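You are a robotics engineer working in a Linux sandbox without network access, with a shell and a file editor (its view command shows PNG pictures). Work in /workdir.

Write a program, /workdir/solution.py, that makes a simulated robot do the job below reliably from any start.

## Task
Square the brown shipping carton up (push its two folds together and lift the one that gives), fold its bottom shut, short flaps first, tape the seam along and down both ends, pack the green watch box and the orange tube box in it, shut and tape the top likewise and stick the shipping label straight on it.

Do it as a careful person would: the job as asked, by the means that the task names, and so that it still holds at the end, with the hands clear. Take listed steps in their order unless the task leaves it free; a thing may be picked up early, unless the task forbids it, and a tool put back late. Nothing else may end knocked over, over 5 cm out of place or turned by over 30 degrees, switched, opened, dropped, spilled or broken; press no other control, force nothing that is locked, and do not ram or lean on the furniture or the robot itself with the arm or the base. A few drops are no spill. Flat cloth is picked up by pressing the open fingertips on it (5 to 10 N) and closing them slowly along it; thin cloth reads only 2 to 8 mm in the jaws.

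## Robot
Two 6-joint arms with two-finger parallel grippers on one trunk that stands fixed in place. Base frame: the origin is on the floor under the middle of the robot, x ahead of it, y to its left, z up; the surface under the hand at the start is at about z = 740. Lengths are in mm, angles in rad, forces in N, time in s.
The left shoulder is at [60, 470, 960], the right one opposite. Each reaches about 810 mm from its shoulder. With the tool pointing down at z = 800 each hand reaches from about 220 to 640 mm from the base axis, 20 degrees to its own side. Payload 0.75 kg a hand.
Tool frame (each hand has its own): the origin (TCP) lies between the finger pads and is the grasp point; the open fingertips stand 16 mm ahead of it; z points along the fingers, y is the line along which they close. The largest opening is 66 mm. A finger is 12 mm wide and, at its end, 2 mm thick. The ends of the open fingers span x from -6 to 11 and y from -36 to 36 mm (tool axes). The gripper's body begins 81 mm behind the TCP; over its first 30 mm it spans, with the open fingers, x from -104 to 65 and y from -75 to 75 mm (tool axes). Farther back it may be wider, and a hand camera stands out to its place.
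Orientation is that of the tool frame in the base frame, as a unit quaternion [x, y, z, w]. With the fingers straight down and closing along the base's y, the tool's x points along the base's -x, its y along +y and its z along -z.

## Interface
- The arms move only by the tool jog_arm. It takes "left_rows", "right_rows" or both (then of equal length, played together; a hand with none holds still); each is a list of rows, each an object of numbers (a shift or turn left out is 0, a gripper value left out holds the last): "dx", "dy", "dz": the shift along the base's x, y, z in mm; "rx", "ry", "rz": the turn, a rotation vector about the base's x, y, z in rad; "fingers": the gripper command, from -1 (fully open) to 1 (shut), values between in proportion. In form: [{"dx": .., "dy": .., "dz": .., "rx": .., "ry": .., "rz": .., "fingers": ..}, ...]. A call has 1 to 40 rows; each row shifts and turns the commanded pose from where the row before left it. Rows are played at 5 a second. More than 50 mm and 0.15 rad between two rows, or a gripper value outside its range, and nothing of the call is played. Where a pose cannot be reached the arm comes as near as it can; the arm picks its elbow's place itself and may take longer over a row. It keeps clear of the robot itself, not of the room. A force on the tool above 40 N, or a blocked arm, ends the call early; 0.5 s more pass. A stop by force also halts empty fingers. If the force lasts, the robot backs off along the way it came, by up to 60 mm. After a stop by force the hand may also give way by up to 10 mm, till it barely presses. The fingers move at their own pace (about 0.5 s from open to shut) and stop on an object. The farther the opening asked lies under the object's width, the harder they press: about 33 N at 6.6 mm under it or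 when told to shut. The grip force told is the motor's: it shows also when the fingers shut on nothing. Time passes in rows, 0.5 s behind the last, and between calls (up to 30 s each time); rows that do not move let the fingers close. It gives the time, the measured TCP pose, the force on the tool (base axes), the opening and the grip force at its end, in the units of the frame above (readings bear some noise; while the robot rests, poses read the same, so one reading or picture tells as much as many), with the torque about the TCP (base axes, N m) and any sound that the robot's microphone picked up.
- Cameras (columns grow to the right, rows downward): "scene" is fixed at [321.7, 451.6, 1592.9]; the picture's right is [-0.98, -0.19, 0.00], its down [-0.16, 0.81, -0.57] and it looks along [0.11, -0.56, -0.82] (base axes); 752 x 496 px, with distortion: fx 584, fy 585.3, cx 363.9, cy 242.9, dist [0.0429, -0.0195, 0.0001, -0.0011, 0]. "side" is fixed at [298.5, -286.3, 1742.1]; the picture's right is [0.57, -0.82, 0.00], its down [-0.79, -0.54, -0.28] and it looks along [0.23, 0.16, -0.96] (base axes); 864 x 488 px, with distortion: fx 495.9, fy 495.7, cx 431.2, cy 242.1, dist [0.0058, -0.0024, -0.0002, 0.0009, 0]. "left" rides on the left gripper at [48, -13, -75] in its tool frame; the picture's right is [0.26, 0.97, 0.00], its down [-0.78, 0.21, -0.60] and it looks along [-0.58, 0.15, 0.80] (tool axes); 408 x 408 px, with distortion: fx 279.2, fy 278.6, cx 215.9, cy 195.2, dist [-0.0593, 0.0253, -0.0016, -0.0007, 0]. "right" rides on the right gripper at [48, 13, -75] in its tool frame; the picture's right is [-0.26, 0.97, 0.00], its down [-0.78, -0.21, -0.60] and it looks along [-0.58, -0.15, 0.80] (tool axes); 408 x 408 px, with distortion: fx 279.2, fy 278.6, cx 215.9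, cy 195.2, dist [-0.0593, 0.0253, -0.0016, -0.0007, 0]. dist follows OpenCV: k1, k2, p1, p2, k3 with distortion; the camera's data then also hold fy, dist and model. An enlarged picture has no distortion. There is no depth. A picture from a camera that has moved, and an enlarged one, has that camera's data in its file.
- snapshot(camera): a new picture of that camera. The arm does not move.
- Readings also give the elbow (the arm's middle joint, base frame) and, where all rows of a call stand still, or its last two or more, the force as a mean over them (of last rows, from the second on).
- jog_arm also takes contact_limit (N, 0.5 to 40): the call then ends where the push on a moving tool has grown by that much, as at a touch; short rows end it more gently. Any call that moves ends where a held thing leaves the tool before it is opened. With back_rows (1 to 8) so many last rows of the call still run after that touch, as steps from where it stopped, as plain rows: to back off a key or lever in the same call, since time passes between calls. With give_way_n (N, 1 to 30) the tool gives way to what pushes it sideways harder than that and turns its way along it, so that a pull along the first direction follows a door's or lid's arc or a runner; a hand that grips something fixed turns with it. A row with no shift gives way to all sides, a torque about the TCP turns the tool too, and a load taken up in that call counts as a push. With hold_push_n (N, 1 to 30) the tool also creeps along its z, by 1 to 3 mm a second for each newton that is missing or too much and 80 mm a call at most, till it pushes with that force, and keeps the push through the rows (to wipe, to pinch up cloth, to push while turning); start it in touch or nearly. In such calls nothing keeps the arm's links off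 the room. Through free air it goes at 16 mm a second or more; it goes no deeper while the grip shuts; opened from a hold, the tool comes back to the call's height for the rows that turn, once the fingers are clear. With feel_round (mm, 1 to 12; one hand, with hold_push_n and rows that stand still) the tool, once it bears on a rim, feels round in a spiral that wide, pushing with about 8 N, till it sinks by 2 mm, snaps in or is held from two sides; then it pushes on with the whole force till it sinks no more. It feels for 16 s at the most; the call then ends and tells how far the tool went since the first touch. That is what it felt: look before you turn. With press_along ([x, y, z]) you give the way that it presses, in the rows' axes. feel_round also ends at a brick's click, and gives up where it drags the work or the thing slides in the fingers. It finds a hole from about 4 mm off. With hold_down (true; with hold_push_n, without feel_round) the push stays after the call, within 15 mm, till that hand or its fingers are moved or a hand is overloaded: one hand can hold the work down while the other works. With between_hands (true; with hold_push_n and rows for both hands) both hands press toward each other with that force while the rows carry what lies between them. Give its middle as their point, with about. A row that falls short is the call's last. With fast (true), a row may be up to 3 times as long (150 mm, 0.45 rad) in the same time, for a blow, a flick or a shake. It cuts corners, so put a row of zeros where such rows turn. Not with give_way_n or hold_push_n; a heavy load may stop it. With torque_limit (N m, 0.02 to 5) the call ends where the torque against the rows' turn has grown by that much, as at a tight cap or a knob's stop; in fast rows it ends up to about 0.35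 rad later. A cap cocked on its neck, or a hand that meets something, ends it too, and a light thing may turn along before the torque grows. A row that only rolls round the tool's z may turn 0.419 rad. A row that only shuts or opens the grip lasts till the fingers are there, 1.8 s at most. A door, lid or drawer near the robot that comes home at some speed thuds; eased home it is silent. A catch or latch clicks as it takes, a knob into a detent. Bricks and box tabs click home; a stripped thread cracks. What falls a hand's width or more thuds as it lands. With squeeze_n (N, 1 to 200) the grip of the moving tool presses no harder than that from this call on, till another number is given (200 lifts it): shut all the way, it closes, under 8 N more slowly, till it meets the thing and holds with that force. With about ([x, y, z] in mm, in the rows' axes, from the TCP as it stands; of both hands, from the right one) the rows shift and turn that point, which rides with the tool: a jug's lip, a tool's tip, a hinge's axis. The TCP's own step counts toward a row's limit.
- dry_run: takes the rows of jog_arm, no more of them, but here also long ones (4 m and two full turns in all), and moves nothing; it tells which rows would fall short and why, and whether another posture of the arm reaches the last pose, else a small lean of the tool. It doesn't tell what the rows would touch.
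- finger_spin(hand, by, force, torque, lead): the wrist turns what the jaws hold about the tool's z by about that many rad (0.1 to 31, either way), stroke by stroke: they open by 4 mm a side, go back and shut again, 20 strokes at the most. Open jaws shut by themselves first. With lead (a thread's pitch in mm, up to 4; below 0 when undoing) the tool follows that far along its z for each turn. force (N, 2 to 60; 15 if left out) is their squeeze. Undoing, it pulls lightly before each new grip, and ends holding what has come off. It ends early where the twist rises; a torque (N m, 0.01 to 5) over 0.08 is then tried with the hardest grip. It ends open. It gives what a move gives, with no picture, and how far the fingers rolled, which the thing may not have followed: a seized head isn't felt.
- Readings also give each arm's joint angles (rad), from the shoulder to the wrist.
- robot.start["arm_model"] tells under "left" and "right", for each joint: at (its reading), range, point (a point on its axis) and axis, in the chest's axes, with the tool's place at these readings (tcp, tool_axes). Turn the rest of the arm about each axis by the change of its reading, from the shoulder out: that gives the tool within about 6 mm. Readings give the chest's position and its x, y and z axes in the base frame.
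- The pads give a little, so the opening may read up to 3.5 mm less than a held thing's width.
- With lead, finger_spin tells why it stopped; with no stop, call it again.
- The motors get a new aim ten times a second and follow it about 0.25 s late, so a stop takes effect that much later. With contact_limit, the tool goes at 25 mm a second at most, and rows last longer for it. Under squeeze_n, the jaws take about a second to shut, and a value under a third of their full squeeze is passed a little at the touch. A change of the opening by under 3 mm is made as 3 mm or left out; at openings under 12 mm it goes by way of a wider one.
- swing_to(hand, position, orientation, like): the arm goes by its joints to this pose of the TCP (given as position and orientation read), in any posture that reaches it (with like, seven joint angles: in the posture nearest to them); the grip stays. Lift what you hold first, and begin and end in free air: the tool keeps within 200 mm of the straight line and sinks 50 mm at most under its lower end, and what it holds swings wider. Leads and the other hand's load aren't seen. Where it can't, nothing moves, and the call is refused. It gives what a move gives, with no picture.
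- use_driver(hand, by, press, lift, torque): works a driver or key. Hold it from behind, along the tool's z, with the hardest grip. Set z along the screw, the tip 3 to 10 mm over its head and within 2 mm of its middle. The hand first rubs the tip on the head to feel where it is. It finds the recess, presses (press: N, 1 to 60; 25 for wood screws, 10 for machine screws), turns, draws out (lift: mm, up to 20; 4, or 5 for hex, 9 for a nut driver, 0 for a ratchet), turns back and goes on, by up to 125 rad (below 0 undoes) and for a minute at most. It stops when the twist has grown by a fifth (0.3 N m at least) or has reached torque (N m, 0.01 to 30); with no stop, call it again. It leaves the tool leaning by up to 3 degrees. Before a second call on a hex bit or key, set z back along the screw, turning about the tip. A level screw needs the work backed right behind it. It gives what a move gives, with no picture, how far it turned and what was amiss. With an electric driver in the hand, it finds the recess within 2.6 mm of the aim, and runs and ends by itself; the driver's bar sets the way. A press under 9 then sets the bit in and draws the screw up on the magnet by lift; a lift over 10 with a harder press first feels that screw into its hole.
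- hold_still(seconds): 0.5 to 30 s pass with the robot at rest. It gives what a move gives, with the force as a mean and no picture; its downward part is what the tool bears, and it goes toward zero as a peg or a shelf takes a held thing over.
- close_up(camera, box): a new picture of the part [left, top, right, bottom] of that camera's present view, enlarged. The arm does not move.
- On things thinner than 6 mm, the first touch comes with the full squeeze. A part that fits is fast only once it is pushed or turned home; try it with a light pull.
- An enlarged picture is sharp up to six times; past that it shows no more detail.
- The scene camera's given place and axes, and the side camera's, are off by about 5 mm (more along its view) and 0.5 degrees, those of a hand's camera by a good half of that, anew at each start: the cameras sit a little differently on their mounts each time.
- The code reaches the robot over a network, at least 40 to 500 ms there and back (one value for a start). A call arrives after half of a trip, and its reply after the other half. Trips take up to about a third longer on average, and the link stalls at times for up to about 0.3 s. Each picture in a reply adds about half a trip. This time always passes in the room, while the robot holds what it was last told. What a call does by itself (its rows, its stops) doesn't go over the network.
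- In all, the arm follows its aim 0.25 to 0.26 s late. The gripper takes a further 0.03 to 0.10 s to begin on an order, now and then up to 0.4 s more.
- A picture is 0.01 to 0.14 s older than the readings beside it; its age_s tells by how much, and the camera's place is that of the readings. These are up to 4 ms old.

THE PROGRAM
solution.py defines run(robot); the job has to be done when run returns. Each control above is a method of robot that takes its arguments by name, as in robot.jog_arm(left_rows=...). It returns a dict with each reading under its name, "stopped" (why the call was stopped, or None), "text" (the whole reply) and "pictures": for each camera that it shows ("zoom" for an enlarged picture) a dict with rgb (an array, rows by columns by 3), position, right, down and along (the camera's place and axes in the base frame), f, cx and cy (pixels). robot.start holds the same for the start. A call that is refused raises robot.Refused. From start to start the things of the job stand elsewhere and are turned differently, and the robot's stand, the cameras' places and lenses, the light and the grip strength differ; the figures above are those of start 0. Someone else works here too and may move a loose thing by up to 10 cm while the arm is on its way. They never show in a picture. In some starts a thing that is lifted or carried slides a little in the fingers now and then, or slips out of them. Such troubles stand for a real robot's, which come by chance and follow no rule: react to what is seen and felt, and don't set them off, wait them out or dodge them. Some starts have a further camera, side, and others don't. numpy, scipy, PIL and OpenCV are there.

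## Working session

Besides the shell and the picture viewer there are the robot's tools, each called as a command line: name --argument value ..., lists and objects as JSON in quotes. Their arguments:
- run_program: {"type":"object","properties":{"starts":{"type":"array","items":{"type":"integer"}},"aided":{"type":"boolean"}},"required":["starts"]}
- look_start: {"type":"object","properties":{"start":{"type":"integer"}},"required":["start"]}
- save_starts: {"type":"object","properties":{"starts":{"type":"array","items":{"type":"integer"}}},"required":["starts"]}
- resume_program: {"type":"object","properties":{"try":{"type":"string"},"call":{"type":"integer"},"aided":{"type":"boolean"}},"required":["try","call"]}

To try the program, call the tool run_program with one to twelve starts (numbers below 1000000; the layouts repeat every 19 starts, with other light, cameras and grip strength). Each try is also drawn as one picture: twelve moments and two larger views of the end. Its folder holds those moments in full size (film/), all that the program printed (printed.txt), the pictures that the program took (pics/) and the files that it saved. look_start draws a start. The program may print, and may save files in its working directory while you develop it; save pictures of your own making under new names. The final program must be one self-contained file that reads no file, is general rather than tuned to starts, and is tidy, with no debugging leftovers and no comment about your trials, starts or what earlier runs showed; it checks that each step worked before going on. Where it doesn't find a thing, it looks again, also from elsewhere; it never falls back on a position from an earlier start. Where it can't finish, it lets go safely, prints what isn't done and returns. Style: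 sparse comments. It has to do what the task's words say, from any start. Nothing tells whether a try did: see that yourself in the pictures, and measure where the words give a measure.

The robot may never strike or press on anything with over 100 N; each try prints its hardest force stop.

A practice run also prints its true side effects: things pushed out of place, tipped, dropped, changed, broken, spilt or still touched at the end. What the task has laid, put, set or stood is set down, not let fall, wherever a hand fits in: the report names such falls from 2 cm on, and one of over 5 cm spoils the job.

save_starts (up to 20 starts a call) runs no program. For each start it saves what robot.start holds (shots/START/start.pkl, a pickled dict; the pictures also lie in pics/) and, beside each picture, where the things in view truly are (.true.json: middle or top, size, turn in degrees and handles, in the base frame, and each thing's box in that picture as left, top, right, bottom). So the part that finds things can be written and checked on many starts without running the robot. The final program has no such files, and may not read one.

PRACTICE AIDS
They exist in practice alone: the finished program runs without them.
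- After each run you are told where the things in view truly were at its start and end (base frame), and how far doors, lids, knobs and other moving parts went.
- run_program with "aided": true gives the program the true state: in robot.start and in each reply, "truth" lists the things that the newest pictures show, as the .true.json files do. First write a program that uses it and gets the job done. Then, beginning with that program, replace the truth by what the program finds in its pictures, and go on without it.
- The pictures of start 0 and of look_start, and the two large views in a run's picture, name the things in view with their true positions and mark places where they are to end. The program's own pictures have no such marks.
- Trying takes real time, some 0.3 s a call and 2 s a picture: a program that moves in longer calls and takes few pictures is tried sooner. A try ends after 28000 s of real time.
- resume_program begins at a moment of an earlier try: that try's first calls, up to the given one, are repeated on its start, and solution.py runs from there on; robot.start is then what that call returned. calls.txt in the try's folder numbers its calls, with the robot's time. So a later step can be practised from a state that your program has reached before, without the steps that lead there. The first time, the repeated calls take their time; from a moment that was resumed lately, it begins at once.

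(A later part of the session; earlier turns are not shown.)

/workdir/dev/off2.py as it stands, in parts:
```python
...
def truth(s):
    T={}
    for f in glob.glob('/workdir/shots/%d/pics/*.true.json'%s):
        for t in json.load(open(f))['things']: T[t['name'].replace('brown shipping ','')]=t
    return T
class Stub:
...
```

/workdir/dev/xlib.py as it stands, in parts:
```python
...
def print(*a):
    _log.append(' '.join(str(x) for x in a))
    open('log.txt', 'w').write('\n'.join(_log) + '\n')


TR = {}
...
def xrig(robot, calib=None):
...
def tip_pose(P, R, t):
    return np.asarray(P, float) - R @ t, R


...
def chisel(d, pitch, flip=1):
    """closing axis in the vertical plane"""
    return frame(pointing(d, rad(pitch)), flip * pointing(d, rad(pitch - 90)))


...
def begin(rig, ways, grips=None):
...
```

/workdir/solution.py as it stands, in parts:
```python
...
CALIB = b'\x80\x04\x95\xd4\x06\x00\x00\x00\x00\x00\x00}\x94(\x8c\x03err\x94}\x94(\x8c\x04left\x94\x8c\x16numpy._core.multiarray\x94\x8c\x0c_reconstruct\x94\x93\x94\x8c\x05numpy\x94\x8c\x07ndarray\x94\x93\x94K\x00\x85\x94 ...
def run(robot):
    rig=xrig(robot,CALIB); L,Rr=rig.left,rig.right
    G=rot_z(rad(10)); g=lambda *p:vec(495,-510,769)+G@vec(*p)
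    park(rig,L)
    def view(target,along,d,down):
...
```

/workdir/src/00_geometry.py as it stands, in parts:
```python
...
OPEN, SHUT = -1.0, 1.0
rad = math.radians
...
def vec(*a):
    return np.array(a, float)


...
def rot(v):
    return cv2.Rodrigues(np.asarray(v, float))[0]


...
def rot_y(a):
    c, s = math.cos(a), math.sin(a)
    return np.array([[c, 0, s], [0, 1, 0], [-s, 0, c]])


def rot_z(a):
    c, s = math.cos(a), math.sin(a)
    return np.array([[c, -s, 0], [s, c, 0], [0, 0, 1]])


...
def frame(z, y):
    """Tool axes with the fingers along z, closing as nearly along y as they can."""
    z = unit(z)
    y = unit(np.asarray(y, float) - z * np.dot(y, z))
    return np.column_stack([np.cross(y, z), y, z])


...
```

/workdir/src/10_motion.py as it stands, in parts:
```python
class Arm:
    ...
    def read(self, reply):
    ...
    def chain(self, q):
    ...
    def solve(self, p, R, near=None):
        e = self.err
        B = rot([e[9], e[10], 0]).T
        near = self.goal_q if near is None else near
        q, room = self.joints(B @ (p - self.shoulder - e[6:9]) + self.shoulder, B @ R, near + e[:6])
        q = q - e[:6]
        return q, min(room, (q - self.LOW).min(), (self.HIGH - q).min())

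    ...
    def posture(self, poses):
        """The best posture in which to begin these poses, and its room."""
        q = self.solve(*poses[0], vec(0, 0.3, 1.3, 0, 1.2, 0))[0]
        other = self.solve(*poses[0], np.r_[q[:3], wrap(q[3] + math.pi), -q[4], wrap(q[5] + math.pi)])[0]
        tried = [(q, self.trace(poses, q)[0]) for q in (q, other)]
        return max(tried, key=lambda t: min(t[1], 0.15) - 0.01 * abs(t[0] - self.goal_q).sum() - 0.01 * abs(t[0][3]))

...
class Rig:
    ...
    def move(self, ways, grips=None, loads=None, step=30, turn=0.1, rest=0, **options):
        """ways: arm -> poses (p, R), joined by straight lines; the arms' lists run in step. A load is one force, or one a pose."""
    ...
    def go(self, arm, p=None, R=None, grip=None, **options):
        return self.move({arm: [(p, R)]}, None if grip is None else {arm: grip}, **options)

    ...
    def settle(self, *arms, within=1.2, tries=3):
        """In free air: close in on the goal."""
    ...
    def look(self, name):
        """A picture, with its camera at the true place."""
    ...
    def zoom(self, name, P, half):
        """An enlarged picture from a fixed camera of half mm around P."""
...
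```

```bash
cd /workdir && cat dev/exp_025.py; echo -------; cat dev/exp.py; echo ------; cat dev/mk.sh dev/sim.py dev/lg dev/mont.py dev/off2.py
```

```text
def run(robot):
    rig=xrig(robot,CALIB); L,Rr=rig.left,rig.right
    S={}
    def setf(pose):
        S['pose']=pose; C=rot_z(pose[2]); return C,C[:,0],C[:,1]
    C,ex,ey=setf(true_flat()); W=lambda *p:on_table(S['pose'],vec(*p))
    def tips(tag):
        C=rot_z(S['pose'][2]); c=TR['carton']
        print(tag,'L',(L.pose[0]+L.pose[1]@L.tip-W(0,0,0))@C,'R',(Rr.pose[0]+Rr.pose[1]@Rr.tip-W(0,0,0))@C,'F',L.force,Rr.force,'op %.1f'%Rr.opening,angs(),c['centre'],c['yaw'],c['tilt'])
    L.tip=vec(0,0,16); Rr.tip=vec(0,0,16)
    RD=fork(ey,90)
    pd=lambda *p:tip_pose(W(*p),RD,Rr.tip)
    rig.sweep({Rr:[Rr.solve(*pd(170,0,120),NEAR)[0]],L:[L.solve(vec(400,150,1000),DOWN,NEAR)[0]]},{Rr:OPEN,L:OPEN})
    rig.move({Rr:[pd(170,0,20)]}); rig.settle(Rr)
    rig.move({Rr:[pd(170,0,12)]},loads={Rr:-8*Z}); tips('press')
    rig.move({Rr:[pd(160,42,12)]},step=8); tips('drag')
    p,R=Rr.pose; rig.move({Rr:[(p+5*Z,R)]},loads={Rr:0*Z},step=2); rig.move({Rr:[pd(200,0,150)]}); tips('up')
    C,ex,ey=setf(true_flat())
    RL=fork(rot_z(0.2)@ex,46); L.tip=vec(6,0,16); pl=lambda *p:tip_pose(W(*p),RL,L.tip)
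    RC=chisel(ey,48); Rr.tip=vec(0,-33,16); pr=lambda *p:tip_pose(W(*p),RC,Rr.tip)
    begin(rig,{L:[pl(85,-20,130),pl(85,-20,14)],Rr:[pr(228,-138,130),pr(228,-138,4),pr(228,-90,67),(W(185,-90,40),chisel(ey,40)),(vec(370,-130,1035),chisel(ey,30))]})
    rig.move({L:[pl(85,-20,20)],Rr:[pr(228,-138,4.5)]}); rig.settle(L,Rr)
    rig.move({L:[pl(85,-20,10)],Rr:[pr(228,-137,4.5)]},loads={L:-22*Z}); tips('ready')
    rig.move({Rr:[pr(228,-123,4.5)]},step=5); tips('in')
    for a in (6,14,24,36,48,60,72,84,90):
        t=rad(a); e=W(228,-53-76*math.cos(t),8.7+76*math.sin(t))+RC[:,2]*(8+a/12); n=ey*math.sin(t)+Z*math.cos(t)
        f=(min(9,max(Rr.more(n)@n,min(1,a/22)*6)))*n
        fl=L.more([X,Y],10)-(f-Rr.load)*vec(1,1,0)*0.5
        rig.move({Rr:[tip_pose(e,RC,Rr.tip)],L:[(None,None)]},loads={Rr:f,L:fl},step=6); tips(a); print('    ',f,fl)
    rig.move({Rr:[pr(228,-90,58),pr(228,-130,75)],L:[(None,None)]},loads={Rr:0*Z,L:-15*Z},step=12); tips('back')
    rig.move({L:[(L.pose[0]+4*Z,None),pl(60,-20,60),pl(-60,-20,150)]},loads={L:0*Z}); tips('left off')
    C,ex,ey=setf(true_flat())
    al=rad(-ang('back bottom flap')); RG=chisel(ey,max(42,math.degrees(al))); Rr.tip=vec(0,0,0)
    pg=lambda x,r:(W(x,-53-r*math.cos(al),10.5+r*math.sin(al)),RG)
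    rig.move({Rr:[pg(190,105)],L:[(None,None)]},{Rr:-0.2,L:SHUT}); rig.settle(Rr); tips('before'); rig.look('right')
    rig.move({Rr:[pg(190,40)]},step=10); tips('in'); rig.look('scene'); rig.look('right')
    rig.go(Rr,grip=SHUT,rest=4); tips('shut'); rig.look('scene')
    RH=chisel(ey,math.degrees(al))
    rig.move({Rr:[(Rr.goal[0]+60*Z,RH),(vec(370,-130,1035),RH)]},step=20); tips('lifted'); rig.look('scene')
    if Rr.opening<2: return
    for n in ('left wall','back wall','back bottom flap','left bottom flap'): print(TR['carton '+n])
    D=vec(*TR['carton left wall']['pivot']); B=vec(*TR['carton back wall']['pivot']); u=unit(B-D); ax=-vec(*TR['carton left wall']['axis']); up=np.cross(u,ax)
    print(D,u,ax,up)
    L.tip=vec(0,0,16)
    def pa(th,off=0):
        t=rad(th); n=-u*math.sin(t)+up*math.cos(t)
        return tip_pose(D-45*ax+128*(-u*math.cos(t)-up*math.sin(t))+(5+off)*n,chisel(-Y,50-th*0.42),L.tip),n
    begin(rig,{L:[pa(0,50)[0]]+[pa(t)[0] for t in range(0,131,20)]})
    for th in (0,10,20,35,50,70,90,105,120):
        pose,n=pa(th); rig.move({L:[pose]},loads={L:-n*6*min(1,th/20)},step=10); tips('th %d'%th); print('    ',TR['carton left wall']['pivot'],TR['carton back wall']['pivot'])
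        if th in (50,120): rig.look('scene')
    rig.move({L:[pa(100)[0],pa(70)[0],pa(70,40)[0]]},loads={L:0*Z},step=15); tips('released'); rig.look('scene')
-------
def run(robot):
    rig=xrig(robot,CALIB); L,Rr=rig.left,rig.right
    G=rot_z(rad(10)); g=lambda *p:vec(495,-510,769)+G@vec(*p)
    park(rig,L)
    def view(target,along,d,down):
        C=frame(along,down); R=C@Rr.mount[1].T; p=target-d*unit(unit(along)-0.22*C[:,1])-R@Rr.mount[0]
        q,room=Rr.posture([(p,R)]); print(p,q,room); rig.sweep({Rr:[q]},{Rr:OPEN}); rig.look('right'); return p,R
    def zoom(P,s):
        cam=rig.look('right'); u,v=cam.project(P); robot.close_up(camera='right',box=[int(u-s),int(v-s),int(u+s),int(v+s)])
    view(g(120,-25,0),vec(0,0,-1),230,vec(-1,0,0)); zoom(g(120,-25,0),70)
    view(g(0,0,0),vec(0,0,-1),300,vec(0,1,0))
    view(g(120,-40,0),vec(0,0.7,-0.7),230,vec(0,0,-1)); zoom(g(120,-25,0),70)
    view(g(120,-20,0),vec(0.2,-0.7,-0.7),230,vec(0,0,-1)); zoom(g(120,-25,0),70)
    print(TR['red tape gun'])
------
#!/bin/bash
# mk.sh [start whose stored calibration is embedded]
cd /workdir; cat src/[0-8]*.py dev/xlib.py > solution.py
if [ -n "$1" ]; then python3 -c "print('CALIB =', repr(open('/workdir/v/calib$1.pkl','rb').read()))" >> solution.py; fi
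cat dev/exp.py >> solution.py; python3 -m py_compile solution.py
# kinematic stub: runs solution.py's run() without physics
import sys,pickle,json,glob,numpy as np
from scipy.spatial.transform import Rotation
src=open('/workdir/solution.py').read(); G={'__name__':'sol'}
import os; os.chdir('/tmp'); exec(compile(src,'solution.py','exec'),G)
s=int(sys.argv[1]) if len(sys.argv)>1 else 0
class Robot:
    class Refused(Exception): pass
    def __init__(self):
        self.start=pickle.load(open('/workdir/shots/%d/start.pkl'%s,'rb')); T={}
        for f in glob.glob('/workdir/shots/%d/pics/*.true.json'%s):
            for t in json.load(open(f))['things']: T[t['name']]=t
        self.start['truth']=list(T.values()); self.r=dict(self.start); self.r['stopped']=None; self.r['text']=''
    def jog_arm(self,**k):
        rig=G['RIG']
        for h,a in rig.arms.items():
            if h+'_rows' in k:
                q=a.goal_q; p,R=a.chain(q)[:2]
                self.r[h+'_position']=p; self.r[h+'_orientation']=Rotation.from_matrix(R).as_quat(); self.r[h+'_joint angles']=np.insert(q,2,0)
                n=len(k[h+'_rows'])
        self.r['time_s']+=0.2*n+0.7
        return dict(self.r)
    def snapshot(self,camera): return dict(pictures=self.start['pictures'],text='')
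    def hold_still(self,seconds): return dict(self.r)
R0=G['Rig'].__init__
def init(self,robot): R0(self,robot); G['RIG']=self
G['Rig'].__init__=init
try: G['run'](Robot())
finally: print('\n'.join(G['_log']))
#!/bin/bash
d=$(ls -d /workdir/runs/${1}* | tail -1); cat $d/log.txt; tail -12 $d/printed.txt
#!/usr/bin/env python3
import sys,glob,os
from PIL import Image, ImageDraw
# mont.py cols width pattern...
cols=int(sys.argv[1]); W=int(sys.argv[2])
run=sorted(glob.glob('/workdir/runs/*'))[-1]
fs=[]
for p in sys.argv[3:]:
    if p.startswith('@'):
        run=sorted(glob.glob('/workdir/runs/'+p[1:]+'*'))[-1]; continue
    fs+=sorted(glob.glob(p if p.startswith('/') else run+'/'+(p if '/' in p else 'pics/'+p)+('' if p.endswith(('png','jpg')) else '*.png')))
ims=[]
for f in fs:
    a=Image.open(f).convert('RGB'); h=int(W*0.66) if os.environ.get('SQ') is None else W
    s=min(W/a.size[0],h/a.size[1]); a=a.resize((int(a.size[0]*s),int(a.size[1]*s)),Image.LANCZOS)
    if os.environ.get('G'): a=a.point(lambda v:int(255*(v/255)**float(os.environ['G'])))
    ImageDraw.Draw(a).text((3,3),os.path.basename(f)[:-4],fill=(0,255,255)); ims.append(a)
rows=(len(ims)+cols-1)//cols
im=Image.new('RGB',(W*cols,h*rows))
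for k,a in enumerate(ims): im.paste(a,((k%cols)*W,(k//cols)*h))
im.save('/workdir/v/a.png'); print(len(ims),im.size)
import json,glob,pickle,sys,os
exec(''.join(open(f).read() for f in sorted(glob.glob('/workdir/src/[0-8]*.py'))))
from PIL import Image
np.set_printoptions(precision=1, suppress=True, linewidth=200)
def rundir(n=None,s=None):
    return sorted(glob.glob('/workdir/runs/'+('' if n is None else '%03d'%n)+'*'+('' if s is None else 'start%d'%s)))[-1]
def loadpic(path):
    d=json.load(open(path[:-4]+'.json')); d['rgb']=np.array(Image.open(path).convert('RGB')); return d
def load(n,k,s=None):
    return Camera(loadpic(sorted(glob.glob(rundir(n,s)+'/pics/%03d_*.png'%k))[0]))
def rect(cam,o,ex,ey,xr,yr,s=3,grid=20,g=0.7):
    xs=np.arange(xr[0],xr[1],1/s); ys=np.arange(yr[1],yr[0],-1/s)
    P=np.asarray(o,float)+xs[None,:,None]*np.asarray(ex,float)+ys[:,None,None]*np.asarray(ey,float)
    uv=cam.project(P).astype(np.float32)
    im=cv2.remap(cam.rgb,uv[...,0],uv[...,1],cv2.INTER_LINEAR)
    im=(255*(im/255.)**g).astype(np.uint8)
    if grid:
        o2=im.copy()
        for x in range(int(np.ceil(xr[0]/grid)*grid),int(xr[1]),grid):
            c=int((x-xr[0])*s); cv2.line(o2,(c,0),(c,im.shape[0]),(0,255,255),1); cv2.putText(im,str(x),(c+1,10),0,0.33,(0,0,255))
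        for y in range(int(np.ceil(yr[0]/grid)*grid),int(yr[1]),grid):
            c=int((yr[1]-y)*s); cv2.line(o2,(0,c),(im.shape[1],c),(0,255,255),1); cv2.putText(im,str(y),(1,c-2),0,0.33,(0,0,255))
        im=cv2.addWeighted(im,0.75,o2,0.25,0)
    return im
def save(im,n='a'): Image.fromarray(im).save('/workdir/v/%s.png'%n)
def tile(ims,cols,W,H=None):
    H=H or int(W*0.66); out=np.zeros((H*((len(ims)+cols-1)//cols),W*cols,3),np.uint8)
    for k,a in enumerate(ims):
        s=min(W/a.shape[1],H/a.shape[0]); a=cv2.resize(a,(int(a.shape[1]*s),int(a.shape[0]*s)),interpolation=cv2.INTER_AREA)
        out[(k//cols)*H:(k//cols)*H+a.shape[0],(k%cols)*W:(k%cols)*W+a.shape[1]]=a
    return out
def outline(im,mask,col=(0,255,255)):
    im=np.ascontiguousarray(im); cv2.drawContours(im,cv2.findContours(mask.astype(np.uint8),cv2.RETR_LIST,cv2.CHAIN_APPROX_NONE)[0],-1,col,1); return im
def start(s): return pickle.load(open('/workdir/shots/%d/start.pkl'%s,'rb'))
def truth(s):
    T={}
    for f in glob.glob('/workdir/shots/%d/pics/*.true.json'%s):
        for t in json.load(open(f))['things']: T[t['name'].replace('brown shipping ','')]=t
    return T
class Stub:
    def __init__(self,s): self.start=start(s)
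```

View /workdir/start0/pics/000_scene.png

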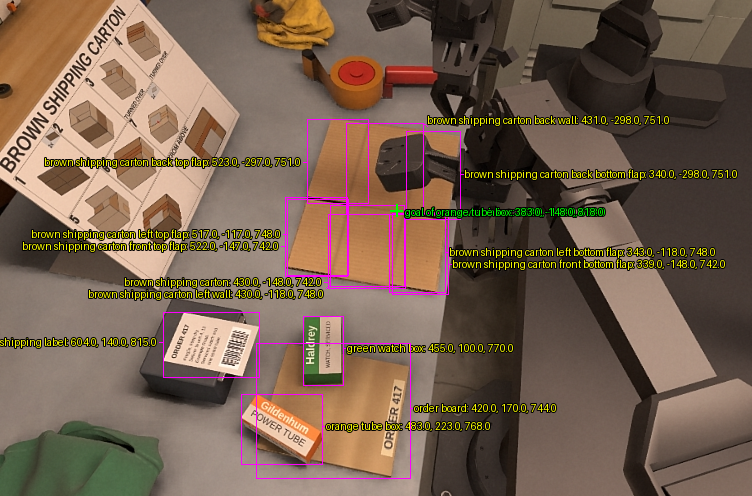

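```bash
cd /workdir && dev/lg 026; dev/lg 025 | tail -45; python3 - <<'E'
exec(open('dev/off2.py').read())
T=truth(0)
for k,v in T.items(): print(k, {a:b for a,b in v.items() if a not in('name','box')})
E
```

```text
[ 572.2 -513.7  904.6] [-0.1  0.3  1.9  0.2  0.3  2.6] 0.1057598426814037
[ 495.1 -449.6  972.9] [ 0.3  0.4  1.5 -0.6  1.5 -1.5] 0.6626788757369724
[ 620.1 -656.5  832.8] [-0.6  1.5  0.2  1.3  2.1  1. ] -1.1527621667353287
  NOTE right hand out of reach, approached as far as the arm can: row 26 (row 26: joint 2 at its end (1 is at the shoulder); short by 6.0 mm and 0.052 rad)
[ 581.2 -384.6  830.3] [ 0.5  1.1  1.  -1.3  1.7 -1.2] 0.06215239410763873
  NOTE stops so far: 1, the hardest at 45 N / stopped in row 9 (right hand): the force on the tool passed its limit at 45 N (the readings are from after the stop); the commanded pose is now the measured one
{'name': 'red tape gun', 'centre': [495.0, -510.0, 769.0], 'size': [307.0, 125.0, 58.0], 'yaw': 10.0, 'tilt': 0, 'foot_top_z': [740.0, 798.0], 'handles': [[406.0, -543.0, 769.0]]}
24 L [ 85.9 -18.6  11.1] R [ 228.1 -119.5   28.9] F [ 4.8 -3.4 20.4] [-7.1 -0.6 -6.8] op 65.9 bbf=-18 lw=2 [461.0, -138.0, 742.0] -86.0 0
     [3.7 0.2 8.2] [ -7.    8.1 -22. ]
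36 L [ 84.1 -16.3  11.4] R [ 229.8 -107.4   42.2] F [ 1.3  1.6 20.4] [-6.2 -2.1 -5.9] op 65.9 bbf=-29 lw=2 [464.0, -136.0, 742.0] -85.0 0
     [5.3 0.3 7.3] [ -7.1   7.7 -22. ]
48 L [ 83.6 -15.9  11.2] R [229.9 -95.4  56.4] F [ 4.5 -1.9 19.6] [-6.1 -0.2 -4.7] op 65.9 bbf=-42 lw=2 [465.0, -136.0, 742.0] -84.0 0
     [6.7 0.4 6. ] [ -7.6   7.2 -22. ]
60 L [ 83.6 -15.8  11.2] R [229.7 -82.2  62.7] F [ 2.9  2.1 19.4] [-6.7 -0.6 -3.2] op 65.9 bbf=-54 lw=2 [465.0, -136.0, 742.0] -84.0 0
     [7.3 0.4 4.2] [ -7.7   6.8 -22. ]
72 L [ 83.2 -16.   10.9] R [229.6 -66.2  70.6] F [ 5.6 -1.2 19.1] [-7.7 -1.4  1.6] op 65.9 bbf=-69 lw=2 [465.0, -136.0, 742.0] -84.0 0
     [8.5 0.4 2.8] [ -8.1   6.5 -22. ]
84 L [ 83.4 -16.   10.9] R [228.9 -49.9  73. ] F [ 2.3  2.2 19.1] [-7.7 -2.   2.4] op 65.9 bbf=-84 lw=2 [465.0, -136.0, 742.0] -84.0 0
     [7.3 0.4 0.8] [ -7.4   6.  -22. ]
90 L [ 83.4 -16.   10.9] R [228.4 -42.8  72.8] F [ 2.7  1.2 20.9] [-6.7 -2.   3.8] op 65.9 bbf=-91 lw=2 [465.0, -136.0, 742.0] -84.0 0
     [6.  0.3 0. ] [ -7.2   6.2 -22. ]
back L [ 85.1 -15.   11.2] R [ 228.3 -127.9   72.5] F [ 1.3  1.3 14.6] [ 2.5  2.  -2.7] op 65.9 bbf=-44 lw=2 [466.0, -137.0, 742.0] -84.0 0
left off L [-60.6 -16.1 148.6] R [ 228.7 -128.6   72.7] F [ 3.6 -3.9 -2.2] [ 2.7  2.4 -2.8] op 65.9 bbf=-44 lw=2 [462.0, -131.0, 742.0] -84.0 0
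before L [-58.1 -12.1 148.6] R [ 189.8 -127.    84.3] F [ 1.8 -1.5 -1.2] [ 0.1  1.7 -3.4] op 40.0 bbf=-44 lw=2 [462.0, -131.0, 742.0] -84.0 0
in L [-58.4 -12.4 148.8] R [190.8 -83.2  36.7] F [ 2.5 -3.  -0.9] [-2.6 -2.5  2.3] op 40.0 bbf=-44 lw=2 [462.0, -131.0, 742.0] -84.0 0
shut L [-58.5 -12.5 149.2] R [190.5 -81.5  37.1] F [ 1.7 -1.7 -1.3] [-2.7 -2.4  2.9] op 2.2 bbf=-44 lw=2 [462.0, -131.0, 742.0] -84.0 0
lifted L [-59.1 -11.5 149.7] R [ 97.3 -90.1 289.4] F [ 0.8 -0.8 -0.8] [-0.8 -4.  -3.7] op 2.2 bbf=-30 lw=32 [423.0, -80.0, 901.0] -88.0 17
{'name': 'brown shipping carton left wall', 'centre': [433.0, -33.0, 940.0], 'moves': 'turns', 'axis': [-0.96, -0.01, 0.27], 'pivot': [446.0, -92.0, 983.0], 'now': 32.8, 'shut_open': [90.0, 0.0]}
{'name': 'brown shipping carton back wall', 'centre': [451.0, -196.0, 996.0], 'moves': 'turns', 'axis': [-0.96, -0.01, 0.27], 'pivot': [454.0, -301.0, 1004.0], 'now': 147.2, 'shut_open': [90.0, 0.0]}
{'name': 'brown shipping carton back bottom flap', 'centre': [373.0, -195.0, 1037.0], 'handles': [[353.0, -228.0, 1062.0]], 'moves': 'turns', 'axis': [0.04, -0.99, 0.1], 'pivot': [399.0, -197.0, 1010.0], 'now': -29.5, 'shut_open': [90.0, 0.0]}
{'name': 'brown shipping carton left bottom flap', 'centre': [349.0, -33.0, 963.0], 'handles': [[325.0, -53.0, 986.0]], 'moves': 'turns', 'axis': [0.18, -0.78, 0.6], 'pivot': [386.0, -33.0, 953.0], 'now': 0.2, 'shut_open': [90.0, 0.0]}
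[446. -92. 983.] [ 0.  -1.   0.1] [ 1.   0.  -0.3] [0.3 0.1 1. ]
posture left [ 0.7  0.4  1.3 -2.5 -1.1  0.5] room 0.20
th 0 L [-65.7 -44.2 247.2] R [ 93.  -92.  292.9] F [ 1.3 -1.2  2.5] [-0.7 -0.6 -1.3] op 2.2 bbf=-30 lw=22 [429.0, -60.0, 927.0] -89.0 16
     [445.0, -88.0, 987.0] [450.0, -298.0, 1004.0]
th 10 L [-61.6 -53.6 225.3] R [ 92.9 -91.9 293.1] F [ 0.8 -0.8  1.4] [-0.7 -1.8 -1. ] op 2.2 bbf=-30 lw=22 [429.0, -60.0, 928.0] -89.0 16
     [445.0, -88.0, 987.0] [451.0, -297.0, 1004.0]
th 20 L [-53.2 -63.9 200.9] R [ 92.7 -91.9 293.1] F [0.8 0.7 2.1] [-1.  -2.4 -1.3] op 2.2 bbf=-30 lw=26 [425.0, -65.0, 918.0] -88.0 16
     [445.0, -87.0, 987.0] [452.0, -296.0, 1006.0]
th 35 L [-36.1 -74.6 176.6] R [ 92.5 -92.1 293. ] F [1.1 0.  2.5] [-0.4 -2.2 -2.1] op 2.6 bbf=-30 lw=40 [417.0, -88.0, 891.0] -87.0 17
     [444.0, -87.0, 985.0] [455.0, -296.0, 1008.0]
th 50 L [-11.9 -83.3 154.9] R [ 92.6 -92.  292.9] F [0.4 2.1 3.5] [ 0.  -1.9 -2.5] op 2.6 bbf=-30 lw=55 [411.0, -120.0, 868.0] -87.0 17
     [444.0, -87.0, 985.0] [455.0, -296.0, 1008.0]
th 70 L [ 25.3 -95.4 132.8] R [ 93.8 -91.2 292.8] F [-2.4  4.7  2.3] [-0.4 -3.  -1.3] op 2.6 bbf=-30 lw=74 [409.0, -168.0, 852.0] -87.0 17
     [445.0, -89.0, 985.0] [455.0, -297.0, 1008.0]
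th 90 L [ 68.6 -96.9 132.9] R [ 94.4 -90.5 292.6] F [-3.7  5.3  2.6] [-0.4 -3.3 -1.1] op 2.2 bbf=-30 lw=92 [411.0, -218.0, 852.0] -87.0 17
     [446.0, -89.0, 985.0] [455.0, -298.0, 1008.0]
th 105 L [100.4 -95.1 139.9] R [ 94.8 -90.1 292.6] F [-3.8  6.4  3.3] [ 0.4 -3.7 -0.7] op 2.2 bbf=-31 lw=107 [418.0, -255.0, 863.0] -88.0 16
     [447.0, -90.0, 986.0] [456.0, -299.0, 1009.0]
th 120 L [129.4 -91.8 155.4] R [ 95.2 -89.7 292.9] F [-2.9  7.   2.1] [-0.2 -2.7 -0.8] op 2.2 bbf=-32 lw=122 [425.0, -288.0, 882.0] -88.0 15
     [448.0, -90.0, 988.0] [456.0, -299.0, 1010.0]
released L [-15.5 -77.9 139.7] R [ 93.3 -91.3 293. ] F [ 4.2 -3.1 -2.6] [-0.3 -0.8 -1.1] op 2.2 bbf=-33 lw=75 [418.0, -168.0, 852.0] -89.0 13
carton {'centre': [430.0, -148.0, 742.0], 'size': [210.0, 106.0, 4.0], 'yaw': -90.0, 'tilt': 0, 'foot_top_z': [740.0, 743.0]}
green watch box {'centre': [455.0, 100.0, 770.0], 'size': [90.0, 55.0, 42.0], 'yaw': -77.0, 'tilt': 0, 'foot_top_z': [749.0, 791.0]}
carton inside {'top': [383.0, -148.0, 818.0], 'size': [198.0, 138.0], 'yaw': -90.0}
orange tube box {'centre': [483.0, 223.0, 768.0], 'size': [105.0, 38.0, 38.0], 'yaw': 162.0, 'tilt': 0, 'foot_top_z': [749.0, 787.0]}
shipping label {'centre': [604.0, 140.0, 815.0], 'size': [76.0, 114.0, 0.0], 'yaw': -90.0, 'tilt': 0, 'foot_top_z': [814.0, 816.0]}
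carton left bottom flap {'centre': [343.0, -118.0, 748.0], 'handles': [[313.0, -142.0, 749.0]], 'moves': 'turns', 'axis': [0.01, -1.0, 0.03], 'pivot': [381.0, -118.0, 748.0], 'now': 0.0, 'shut_open': [90.0, 0.0]}
carton front bottom flap {'centre': [339.0, -148.0, 742.0], 'handles': [[309.0, -115.0, 742.0]], 'moves': 'turns', 'axis': [-0.01, 1.0, 0.0], 'pivot': [377.0, -148.0, 742.0], 'now': 0.0, 'shut_open': [90.0, 0.0]}
carton left wall {'centre': [430.0, -118.0, 748.0], 'moves': 'turns', 'axis': [-1.0, -0.01, 0.0], 'pivot': [431.0, -193.0, 749.0], 'now': 2.0, 'shut_open': [90.0, 0.0]}
carton back bottom flap {'centre': [340.0, -298.0, 751.0], 'handles': [[310.0, -332.0, 751.0]], 'moves': 'turns', 'axis': [0.01, -1.0, 0.0], 'pivot': [378.0, -298.0, 751.0], 'now': 0.0, 'shut_open': [90.0, 0.0]}
order board {'centre': [420.0, 170.0, 744.0], 'size': [160.0, 190.0, 9.0], 'yaw': -90.0, 'tilt': 0, 'foot_top_z': [740.0, 749.0]}
carton back wall {'centre': [431.0, -298.0, 751.0], 'moves': 'turns', 'axis': [-1.0, -0.01, 0.0], 'pivot': [432.0, -403.0, 749.0], 'now': 178.0, 'shut_open': [90.0, 0.0]}
carton left top flap {'centre': [517.0, -117.0, 748.0], 'handles': [[547.0, -117.0, 748.0]], 'moves': 'turns', 'axis': [-0.01, 1.0, -0.03], 'pivot': [479.0, -117.0, 748.0], 'now': 0.0, 'shut_open': [90.0, 0.0]}
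carton front top flap {'centre': [522.0, -147.0, 742.0], 'handles': [[551.0, -147.0, 742.0]], 'moves': 'turns', 'axis': [0.01, -1.0, 0.0], 'pivot': [483.0, -147.0, 742.0], 'now': 0.0, 'shut_open': [90.0, 0.0]}
carton back top flap {'centre': [523.0, -297.0, 751.0], 'handles': [[552.0, -297.0, 751.0]], 'moves': 'turns', 'axis': [-0.01, 1.0, 0.0], 'pivot': [484.0, -297.0, 751.0], 'now': 0.0, 'shut_open': [90.0, 0.0]}
```

```bash
cd /workdir && cat > dev/exp.py <<'E'
def run(robot):
    rig=xrig(robot,CALIB); L,Rr=rig.left,rig.right
    g=TR['red tape gun']; G0=rot_z(rad(g['yaw'])); c0=vec(*g['centre'])
    grip=vec(-52,-18,-8); RT=frame(-Z,Y)   # tool in gun frame
    ROLLER=vec(141.5,-50.5,0)
    def tool(P,G): return P+G@(grip-ROLLER),G@RT
    def up(phi): return rot_y(rad(phi))@rot(X*math.pi/2)
    def st(tag):
        p,R=Rr.pose; G=R@RT.T; t=TR['red tape gun']
        print(tag,'roller',p+G@(ROLLER-grip),'ctr exp',p-G@grip,'true',t['centre'],t.get('yaw'),t.get('tilt'),t.get('handles'),'F',Rr.force,'T',np.round(rig.last['right_torque'],2).tolist(),'op',Rr.opening,'FL',L.force,TR['carton']['centre'],[k for k in TR if 'tape' in k and 'gun' not in k])
    P0=c0+G0@ROLLER
    way=[tool(P0+150*Z,G0),tool(P0,G0),tool(P0+200*Z,G0),tool(vec(520,-200,900),up(45)),tool(vec(520,-200,764),up(45)),tool(vec(420,-200,764),up(45)),tool(vec(420,-200,764),up(95)),tool(vec(420,-200,764),up(150))]
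    RL=chisel(-Y,50); L.tip=vec(0,0,16)
    begin(rig,{Rr:way,L:[tip_pose(vec(430,-90,850),RL,L.tip),tip_pose(vec(430,-90,748),RL,L.tip)]},{Rr:OPEN,L:SHUT})
    rig.move({Rr:[tool(P0+40*Z,G0)],L:[tip_pose(vec(430,-90,760),RL,L.tip)]}); rig.settle(Rr,L)
    rig.move({Rr:[way[1]]},step=10); rig.settle(Rr); st('at')
    rig.go(Rr,grip=SHUT,rest=4); st('shut'); rig.look('right')
    Rr.tip=RT.T@(vec(10,0,0)-grip)
    rig.move({Rr:[tool(P0+30*Z,G0),way[2]]},loads={Rr:3*Z},rest=3); st('lifted'); rig.look('right')
    rig.move({Rr:[way[3]]},rest=3); st('upright'); rig.look('right'); rig.look('scene')
    rig.move({L:[tip_pose(vec(430,-90,748),RL,L.tip)]},loads={L:-12*Z})
    Rr.tip=RT.T@(ROLLER-grip)
    rig.move({Rr:[tool(vec(520,-200,785),up(45))]}); rig.settle(Rr); st('over')
    for z in (775,768,762):
        rig.move({Rr:[tool(vec(520,-200,z),up(45))]},step=5,rest=2); st('z %d'%z)
    rig.move({Rr:[(None,None)]},loads={Rr:-3*Z},rest=3); st('press'); rig.zoom('scene',vec(480,-200,770),110); rig.look('right')
    for x in (500,480,450,420):
        rig.move({Rr:[tool(vec(x,-200,762),up(45))]},step=5,rest=0); st('x %d'%x)
    rig.zoom('scene',vec(480,-200,770),110); rig.look('right')
    for phi in (70,95,120,135,150):
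        rig.move({Rr:[tool(vec(420,-200,762),up(phi))]},turn=0.06); st('phi %d'%phi)
    rig.zoom('scene',vec(480,-200,770),110); rig.look('right')
    rig.move({Rr:[tool(vec(400,-200,810),up(150))]},loads={Rr:2*Z},step=5); st('away')
    rig.zoom('scene',vec(480,-200,770),110); rig.look('right')
    print(TR.keys())
E
dev/mk.sh 0 && python3 dev/sim.py 0 | cut -c1-150 | head -30
```

```text
Traceback (most recent call last):
  File "/workdir/dev/sim.py", line 28, in <module>
    try: G['run'](Robot())
         ~~~~~~~~^^^^^^^^^
  File "solution.py", line 722, in run
    g=TR['red tape gun']; G0=rot_z(rad(g['yaw'])); c0=vec(*g['centre'])
      ~~^^^^^^^^^^^^^^^^
KeyError: 'red tape gun'
```

```bash
cd /workdir && sed -i "s/    g=TR\['red tape gun'\]; G0/    g=TR.setdefault('red tape gun',dict(centre=[495,-510,769],yaw=10)); G0/" dev/exp.py && sed -i "s/    def hold_still(self,seconds): return dict(self.r)/    def hold_still(self,seconds): return dict(self.r)\n    def close_up(self,camera,box): return dict(pictures={'zoom':self.start['pictures'][camera]},text='')/" dev/sim.py && dev/mk.sh 0 && python3 dev/sim.py 0 | cut -c1-150 | head -30
```

```text
posture right [-0.2  0.2  1.8 -0.   1.1 -0.4] room -0.02
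posture left [ 0.8  0.9  0.9  0.6  0.9 -2.6] room 0.11
at roller [ 643.1 -535.2  769. ] ctr exp [ 495. -510.  769.] true [495, -510, 769] 10 None None F [-0.1 -0.1  0.3] T [0.03, -0.02, 0.01] op 65.9 FL [-
shut roller [ 643.1 -535.2  769. ] ctr exp [ 495. -510.  769.] true [495, -510, 769] 10 None None F [-0.1 -0.1  0.3] T [0.03, -0.02, 0.01] op 65.9 FL 
lifted roller [ 643.1 -535.2  969. ] ctr exp [ 495. -510.  969.] true [495, -510, 769] 10 None None F [-0.1 -0.1  0.3] T [0.03, -0.02, 0.01] op 65.9 F
upright roller [ 520. -200.  900.] ctr exp [ 455.7 -200.  1035.8] true [495, -510, 769] 10 None None F [-0.1 -0.1  0.3] T [0.03, -0.02, 0.01] op 65.9 
over roller [ 520. -200.  785.] ctr exp [ 455.7 -200.   920.8] true [495, -510, 769] 10 None None F [-0.1 -0.1  0.3] T [0.03, -0.02, 0.01] op 65.9 FL 
z 775 roller [ 520. -200.  775.] ctr exp [ 455.7 -200.   910.8] true [495, -510, 769] 10 None None F [-0.1 -0.1  0.3] T [0.03, -0.02, 0.01] op 65.9 FL
z 768 roller [ 520. -200.  768.] ctr exp [ 455.7 -200.   903.8] true [495, -510, 769] 10 None None F [-0.1 -0.1  0.3] T [0.03, -0.02, 0.01] op 65.9 FL
z 762 roller [ 520. -200.  762.] ctr exp [ 455.7 -200.   897.8] true [495, -510, 769] 10 None None F [-0.1 -0.1  0.3] T [0.03, -0.02, 0.01] op 65.9 FL
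press roller [ 520. -200.  762.] ctr exp [ 455.7 -200.   897.8] true [495, -510, 769] 10 None None F [-0.1 -0.1  0.3] T [0.03, -0.02, 0.01] op 65.9 FL
x 500 roller [ 500. -200.  762.] ctr exp [ 435.7 -200.   897.8] true [495, -510, 769] 10 None None F [-0.1 -0.1  0.3] T [0.03, -0.02, 0.01] op 65.9 FL
x 480 roller [ 480. -200.  762.] ctr exp [ 415.7 -200.   897.8] true [495, -510, 769] 10 None None F [-0.1 -0.1  0.3] T [0.03, -0.02, 0.01] op 65.9 FL
x 450 roller [ 450. -200.  762.] ctr exp [ 385.7 -200.   897.8] true [495, -510, 769] 10 None None F [-0.1 -0.1  0.3] T [0.03, -0.02, 0.01] op 65.9 FL
x 420 roller [ 420. -200.  762.] ctr exp [ 355.7 -200.   897.8] true [495, -510, 769] 10 None None F [-0.1 -0.1  0.3] T [0.03, -0.02, 0.01] op 65.9 FL
phi 70 roller [ 420. -200.  762.] ctr exp [ 419.1 -200.   912.2] true [495, -510, 769] 10 None None F [-0.1 -0.1  0.3] T [0.03, -0.02, 0.01] op 65.9 F
phi 95 roller [ 420. -200.  762.] ctr exp [ 482.6 -200.   898.6] true [495, -510, 769] 10 None None F [-0.1 -0.1  0.3] T [0.03, -0.02, 0.01] op 65.9 F
phi 120 roller [ 420. -200.  762.] ctr exp [ 534.5 -200.   859.3] true [495, -510, 769] 10 None None F [-0.1 -0.1  0.3] T [0.03, -0.02, 0.01] op 65.9 
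phi 135 roller [ 420. -200.  762.] ctr exp [ 555.8 -200.   826.3] true [495, -510, 769] 10 None None F [-0.1 -0.1  0.3] T [0.03, -0.02, 0.01] op 65.9 Traceback (most recent call last):
  File "/workdir/dev/sim.py", line 29, in <module>
    try: G['run'](Robot())
         ~~~~~~~~^^^^^^^^^
  File "solution.py", line 750, in run
    rig.move({Rr:[tool(vec(420,-200,762),up(phi))]},turn=0.06); st('phi %d'%phi)
    ~~~~~~~~^^^^^^^^^^^^^^^^^^^^^^^^^^^^^^^^^^^^^^^^^^^^^^^^^^
  File "solution.py", line 314, in move
    raise Trouble('the %s hand cannot reach %s' % (arm.name, np.round(p + t * d)))
sol.Trouble: the right hand cannot reach [ 604. -192.  831.]
```

```bash
cd /workdir && cat > dev/k1.py <<'E'
exec(open('dev/off2.py').read())
rig=Rig(Stub(0)); Rr=rig.right
np.set_printoptions(precision=2)
grip=vec(-52,-18,-8); RT=frame(-Z,Y); ROLLER=vec(141.5,-50.5,0)
def tool(P,G): return P+G@(grip-ROLLER),G@RT
def up(phi): return rot_y(rad(phi))@rot(X*math.pi/2)
for top in (922,846):
  for xc,yc in ((450,-100),(450,-200),(500,-100),(420,-150)):
    way=[tool(vec(xc+120,yc,top-55),up(100)),tool(vec(xc+120,yc,top+10),up(95)),tool(vec(xc,yc,top+12),up(60)),tool(vec(xc-120,yc,top+12),up(25)),tool(vec(xc-120,yc,top-50),up(25)),tool(vec(xc-120,yc,top-50),up(70))]
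    q,room=Rr.posture(way); print(top,xc,yc,'room %.2f'%room)
    for p,R in way:
        q,r=Rr.solve(p,R,q); print('   ',np.round(p),q,'%.2f'%r, np.round(Rr.chain(q)[2]))
E
python3 dev/k1.py
```

```text
922 450 -100 room -0.05
    [ 636.  -92. 1052.] [0.3  1.22 0.2  1.52 1.27 1.9 ] -0.05 [ 349. -381. 1006.]
    [ 619.  -92. 1122.] [0.31 1.11 0.2  1.49 1.27 1.94] -0.04 [ 341. -381. 1041.]
    [ 381.  -92. 1118.] [0.51 0.13 1.9  1.81 1.12 0.54] 1.07 [ 146. -423. 1250.]
    [ 168.  -92. 1045.] [ 1.03 -0.18  2.58  2.45  0.95 -0.69] 0.52 [  63. -466. 1266.]
    [168. -92. 983.] [ 1.03  0.07  2.63  2.55  1.2  -0.9 ] 0.47 [ 102. -401. 1255.]
    [ 294.  -92. 1065.] [0.65 0.02 2.25 2.03 1.09 0.41] 0.85 [ 112. -430. 1259.]
922 450 -200 room 0.21
    [ 636. -192. 1052.] [0.14 0.98 0.68 1.58 1.44 1.66] 0.23 [ 340. -432. 1079.]
    [ 619. -192. 1122.] [0.14 0.85 0.69 1.57 1.43 1.69] 0.24 [ 322. -433. 1113.]
    [ 381. -192. 1118.] [0.24 0.02 2.04 1.68 1.36 0.55] 0.83 [ 124. -455. 1259.]
    [ 168. -192. 1045.] [ 0.63 -0.46  2.81  2.04  1.14 -0.44] 0.29 [  -5. -517. 1255.]
    [ 168. -192.  983.] [ 0.63 -0.1   2.89  2.17  1.37 -0.84] 0.21 [  84. -453. 1265.]
    [ 294. -192. 1065.] [ 0.32 -0.12  2.42  1.79  1.33  0.47] 0.68 [  82. -463. 1265.]
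922 500 -100 room -0.70
    [ 686.  -92. 1052.] [0.28 1.23 0.2  1.53 1.3  1.89] -0.70 [ 351. -387. 1003.]
    [ 669.  -92. 1122.] [0.28 1.13 0.2  1.5  1.3  1.92] -0.68 [ 345. -387. 1036.]
    [ 431.  -92. 1118.] [0.45 0.26 1.71 1.76 1.16 0.61] 0.96 [ 182. -411. 1234.]
    [ 218.  -92. 1045.] [ 0.84 -0.09  2.48  2.26  1.03 -0.58] 0.62 [  82. -445. 1264.]
    [218. -92. 983.] [ 0.84  0.14  2.52  2.36  1.22 -0.8 ] 0.58 [ 126. -396. 1249.]
    [ 344.  -92. 1065.] [0.56 0.13 2.1  1.94 1.14 0.48] 1.00 [ 144. -417. 1249.]
922 420 -150 room 0.27
    [ 606. -142. 1052.] [0.23 0.86 0.91 1.62 1.34 1.54] 0.36 [ 319. -409. 1111.]
    [ 589. -142. 1122.] [0.24 0.73 0.91 1.59 1.33 1.59] 0.48 [ 298. -412. 1143.]
    [ 351. -142. 1118.] [ 0.41 -0.02  2.08  1.78  1.21  0.51] 0.98 [ 110. -448. 1261.]
    [ 138. -142. 1045.] [ 1.02 -0.39  2.76  2.44  0.93 -0.67] 0.34 [  29. -520. 1260.]
    [ 138. -142.  983.] [ 1.02 -0.06  2.83  2.56  1.26 -0.94] 0.27 [  82. -434. 1263.]
    [ 264. -142. 1065.] [ 0.56 -0.14  2.44  1.97  1.16  0.41] 0.66 [  75. -461. 1265.]
846 450 -100 room -0.03
    [636. -92. 976.] [0.3  1.25 0.4  1.59 1.27 1.66] -0.03 [ 350. -380.  999.]
    [ 619.  -92. 1046.] [0.31 1.03 0.61 1.59 1.26 1.59] 0.17 [ 334. -383. 1065.]
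    [ 381.  -92. 1042.] [0.51 0.27 2.   1.91 1.19 0.29] 0.95 [ 180. -404. 1234.]
    [168. -92. 969.] [ 1.03  0.14  2.63  2.56  1.26 -0.94] 0.47 [ 112. -384. 1249.]
    [168. -92. 907.] [ 1.03  0.44  2.61  2.59  1.49 -1.09] 0.46 [ 154. -315. 1206.]
    [294. -92. 989.] [0.65 0.23 2.32 2.13 1.23 0.14] 0.78 [ 161. -393. 1238.]
846 450 -200 room 0.16
    [ 636. -192.  976.] [0.14 1.06 0.77 1.61 1.44 1.48] 0.16 [ 349. -431. 1054.]
    [ 619. -192. 1046.] [0.14 0.89 0.88 1.6  1.43 1.46] 0.33 [ 328. -433. 1103.]
    [ 381. -192. 1042.] [0.24 0.17 2.14 1.73 1.4  0.29] 0.79 [ 167. -444. 1245.]
    [ 168. -192.  969.] [ 0.63  0.    2.89  2.18  1.43 -0.93] 0.21 [ 109. -435. 1260.]
    [ 168. -192.  907.] [ 0.63  0.46  2.86  2.19  1.67 -1.28] 0.24 [ 211. -361. 1203.]
    [ 294. -192.  989.] [0.32 0.13 2.49 1.85 1.41 0.15] 0.61 [ 154. -439. 1250.]
846 500 -100 room -0.61
    [686. -92. 976.] [0.28 1.35 0.2  1.56 1.29 1.77] -0.61 [ 354. -386.  968.]
    [ 669.  -92. 1046.] [0.28 1.24 0.2  1.53 1.29 1.8 ] -0.47 [ 351. -385. 1001.]
    [ 431.  -92. 1042.] [0.45 0.38 1.81 1.84 1.21 0.38] 0.84 [ 211. -398. 1216.]
    [218. -92. 969.] [ 0.84  0.19  2.53  2.37  1.26 -0.85] 0.57 [ 137. -383. 1243.]
    [218. -92. 907.] [ 0.84  0.46  2.51  2.41  1.44 -1.02] 0.59 [ 184. -331. 1203.]
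    [344. -92. 989.] [0.56 0.32 2.16 2.03 1.24 0.23] 0.90 [ 188. -390. 1226.]
846 420 -150 room 0.26
    [ 606. -142.  976.] [0.23 0.96 0.97 1.65 1.36 1.37] 0.26 [ 333. -406. 1083.]
    [ 589. -142. 1046.] [0.24 0.79 1.05 1.64 1.34 1.37] 0.43 [ 309. -410. 1128.]
    [ 351. -142. 1042.] [0.41 0.14 2.19 1.87 1.27 0.24] 0.91 [ 153. -429. 1249.]
    [ 138. -142.  969.] [ 1.02  0.03  2.84  2.58  1.34 -0.99] 0.26 [  96. -411. 1258.]
    [ 138. -142.  907.] [ 1.02  0.44  2.81  2.59  1.66 -1.19] 0.29 [ 155. -314. 1205.]
    [ 264. -142.  989.] [0.56 0.12 2.51 2.07 1.31 0.09] 0.59 [ 140. -420. 1251.]
```

```bash
cd /workdir && sed -i 's/vec(520,-200/vec(480,-200/g; s/vec(420,-200/vec(380,-200/g; s/(500,480,450,420)/(460,440,410,380)/; s/(70,95,120,135,150)/(70,95,115,125,135,143)/; s/up(150)/up(143)/g; s/vec(400,-200,810)/vec(360,-200,810)/; s/vec(480,-200,770),110/vec(440,-200,770),110/g' dev/exp.py && dev/mk.sh 0 && python3 dev/sim.py 0 | cut -c1-100 | (head -2; tail -2)
```

```text
posture right [-0.2  0.2  1.8 -0.   1.1 -0.4] room 0.19
posture left [ 0.8  0.9  0.9  0.6  0.9 -2.6] room 0.11
```

run_program --starts '[0]' --aided true

```text
start 0: the program ran to its end; ended at 59 s after 43 calls; force stops 0; side effects: post carton left is still touched; post gun is still touched; picture: runs/027_start0/film.png
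truly, at the start (base frame, mm): brown shipping carton middle [430.0, -148.0, 742.0], turned -90.0 degrees; green watch box middle [455.0, 100.0, 770.0], turned -77.0 degrees; brown shipping carton inside top [383.0, -148.0, 818.0], turned -90.0 degrees; orange tube box middle [483.0, 223.0, 768.0], turned 162.0 degrees; shipping label middle [604.0, 140.0, 815.0], turned -90.0 degrees; brown shipping carton left bottom flap middle [343.0, -118.0, 748.0], turned to 0.0 degrees (shut 90.0, open 0.0); brown shipping carton front bottom flap middle [339.0, -148.0, 742.0], turned to 0.0 degrees (shut 90.0, open 0.0); brown shipping carton left wall middle [430.0, -118.0, 748.0], turned to 2.0 degrees (shut 90.0, open 0.0); brown shipping carton back bottom flap middle [340.0, -298.0, 751.0], turned to 0.0 degrees (shut 90.0, open 0.0); order board middle [420.0, 170.0, 744.0], turned -90.0 degrees; brown shipping carton back wall middle [431.0, -298.0, 751.0], turned to 178.0 degrees (shut 90.0, open 0.0); brown shipping carton left top flap middle [517.0, -117.0, 748.0], turned to 0.0 degrees (shut 90.0, open 0.0); brown shipping carton front top flap middle [522.0, -147.0, 742.0], turned to 0.0 degrees (shut 90.0, open 0.0); brown shipping carton back top flap middle [523.0, -297.0, 751.0], turned to 0.0 degrees (shut 90.0, open 0.0)
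truly, at the end (base frame, mm): brown shipping carton middle [400.0, -172.0, 742.0], turned -89.0 degrees; green watch box middle [455.0, 100.0, 770.0], turned -77.0 degrees; brown shipping carton inside top [353.0, -173.0, 818.0], turned -89.0 degrees; orange tube box middle [483.0, 223.0, 768.0], turned 162.0 degrees; shipping label middle [604.0, 140.0, 815.0], turned -90.0 degrees; brown shipping carton left wall middle [400.0, -142.0, 748.0], turned to 2.0 degrees (shut 90.0, open 0.0); red tape gun middle [525.0, -176.0, 848.0], turned 115.0 degrees; brown shipping carton left bottom flap middle [312.0, -143.0, 748.0], turned to 0.0 degrees (shut 90.0, open 0.0); brown shipping carton left top flap middle [487.0, -141.0, 748.0], turned to 0.3 degrees (shut 90.0, open 0.0); brown shipping carton front bottom flap middle [309.0, -174.0, 742.0], turned to 0.0 degrees (shut 90.0, open 0.0); brown shipping carton front top flap middle [491.0, -171.0, 742.0], turned to 0.0 degrees (shut 90.0, open 0.0); brown shipping carton back top flap middle [493.0, -321.0, 751.0], turned to 0.0 degrees (shut 90.0, open 0.0); brown shipping carton back wall middle [402.0, -322.0, 751.0], turned to 178.0 degrees (shut 90.0, open 0.0); brown shipping carton back bottom flap middle [311.0, -323.0, 751.0], turned to 0.0 degrees (shut 90.0, open 0.0); order board middle [420.0, 170.0, 744.0], turned -90.0 degrees; carton leaflet middle [845.0, -170.0, 873.0], turned -90.0 degrees
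truly, parts that move: brown shipping carton left bottom flap turns from 90 (shut) to 0 (open) degrees: 0 at the start, 0 to 0 on the way, 0 at the end; brown shipping carton front bottom flap turns from 90 (shut) to 0 (open) degrees: 0 at the start, 0 to 0 on the way, 0 at the end; brown shipping carton left wall turns from 90 (shut) to 0 (open) degrees: 2 at the start, 2 to 2.1 on the way, 2 at the end; brown shipping carton back bottom flap turns from 90 (shut) to 0 (open) degrees: 0 at the start, 0 to 0 on the way, 0 at the end; brown shipping carton back wall turns from 90 (shut) to 0 (open) degrees: 178 at the start, 178 to 178 on the way, 178 at the end; brown shipping carton left top flap turns from 90 (shut) to 0 (open) degrees: 0 at the start, 0 to 0.4 on the way, 0.3 at the end; brown shipping carton front top flap turns from 90 (shut) to 0 (open) degrees: 0 at the start, 0 to 0 on the way, 0 at the end; brown shipping carton back top flap turns from 90 (shut) to 0 (open) degrees: 0 at the start, 0 to 0 on the way, 0 at the end
```

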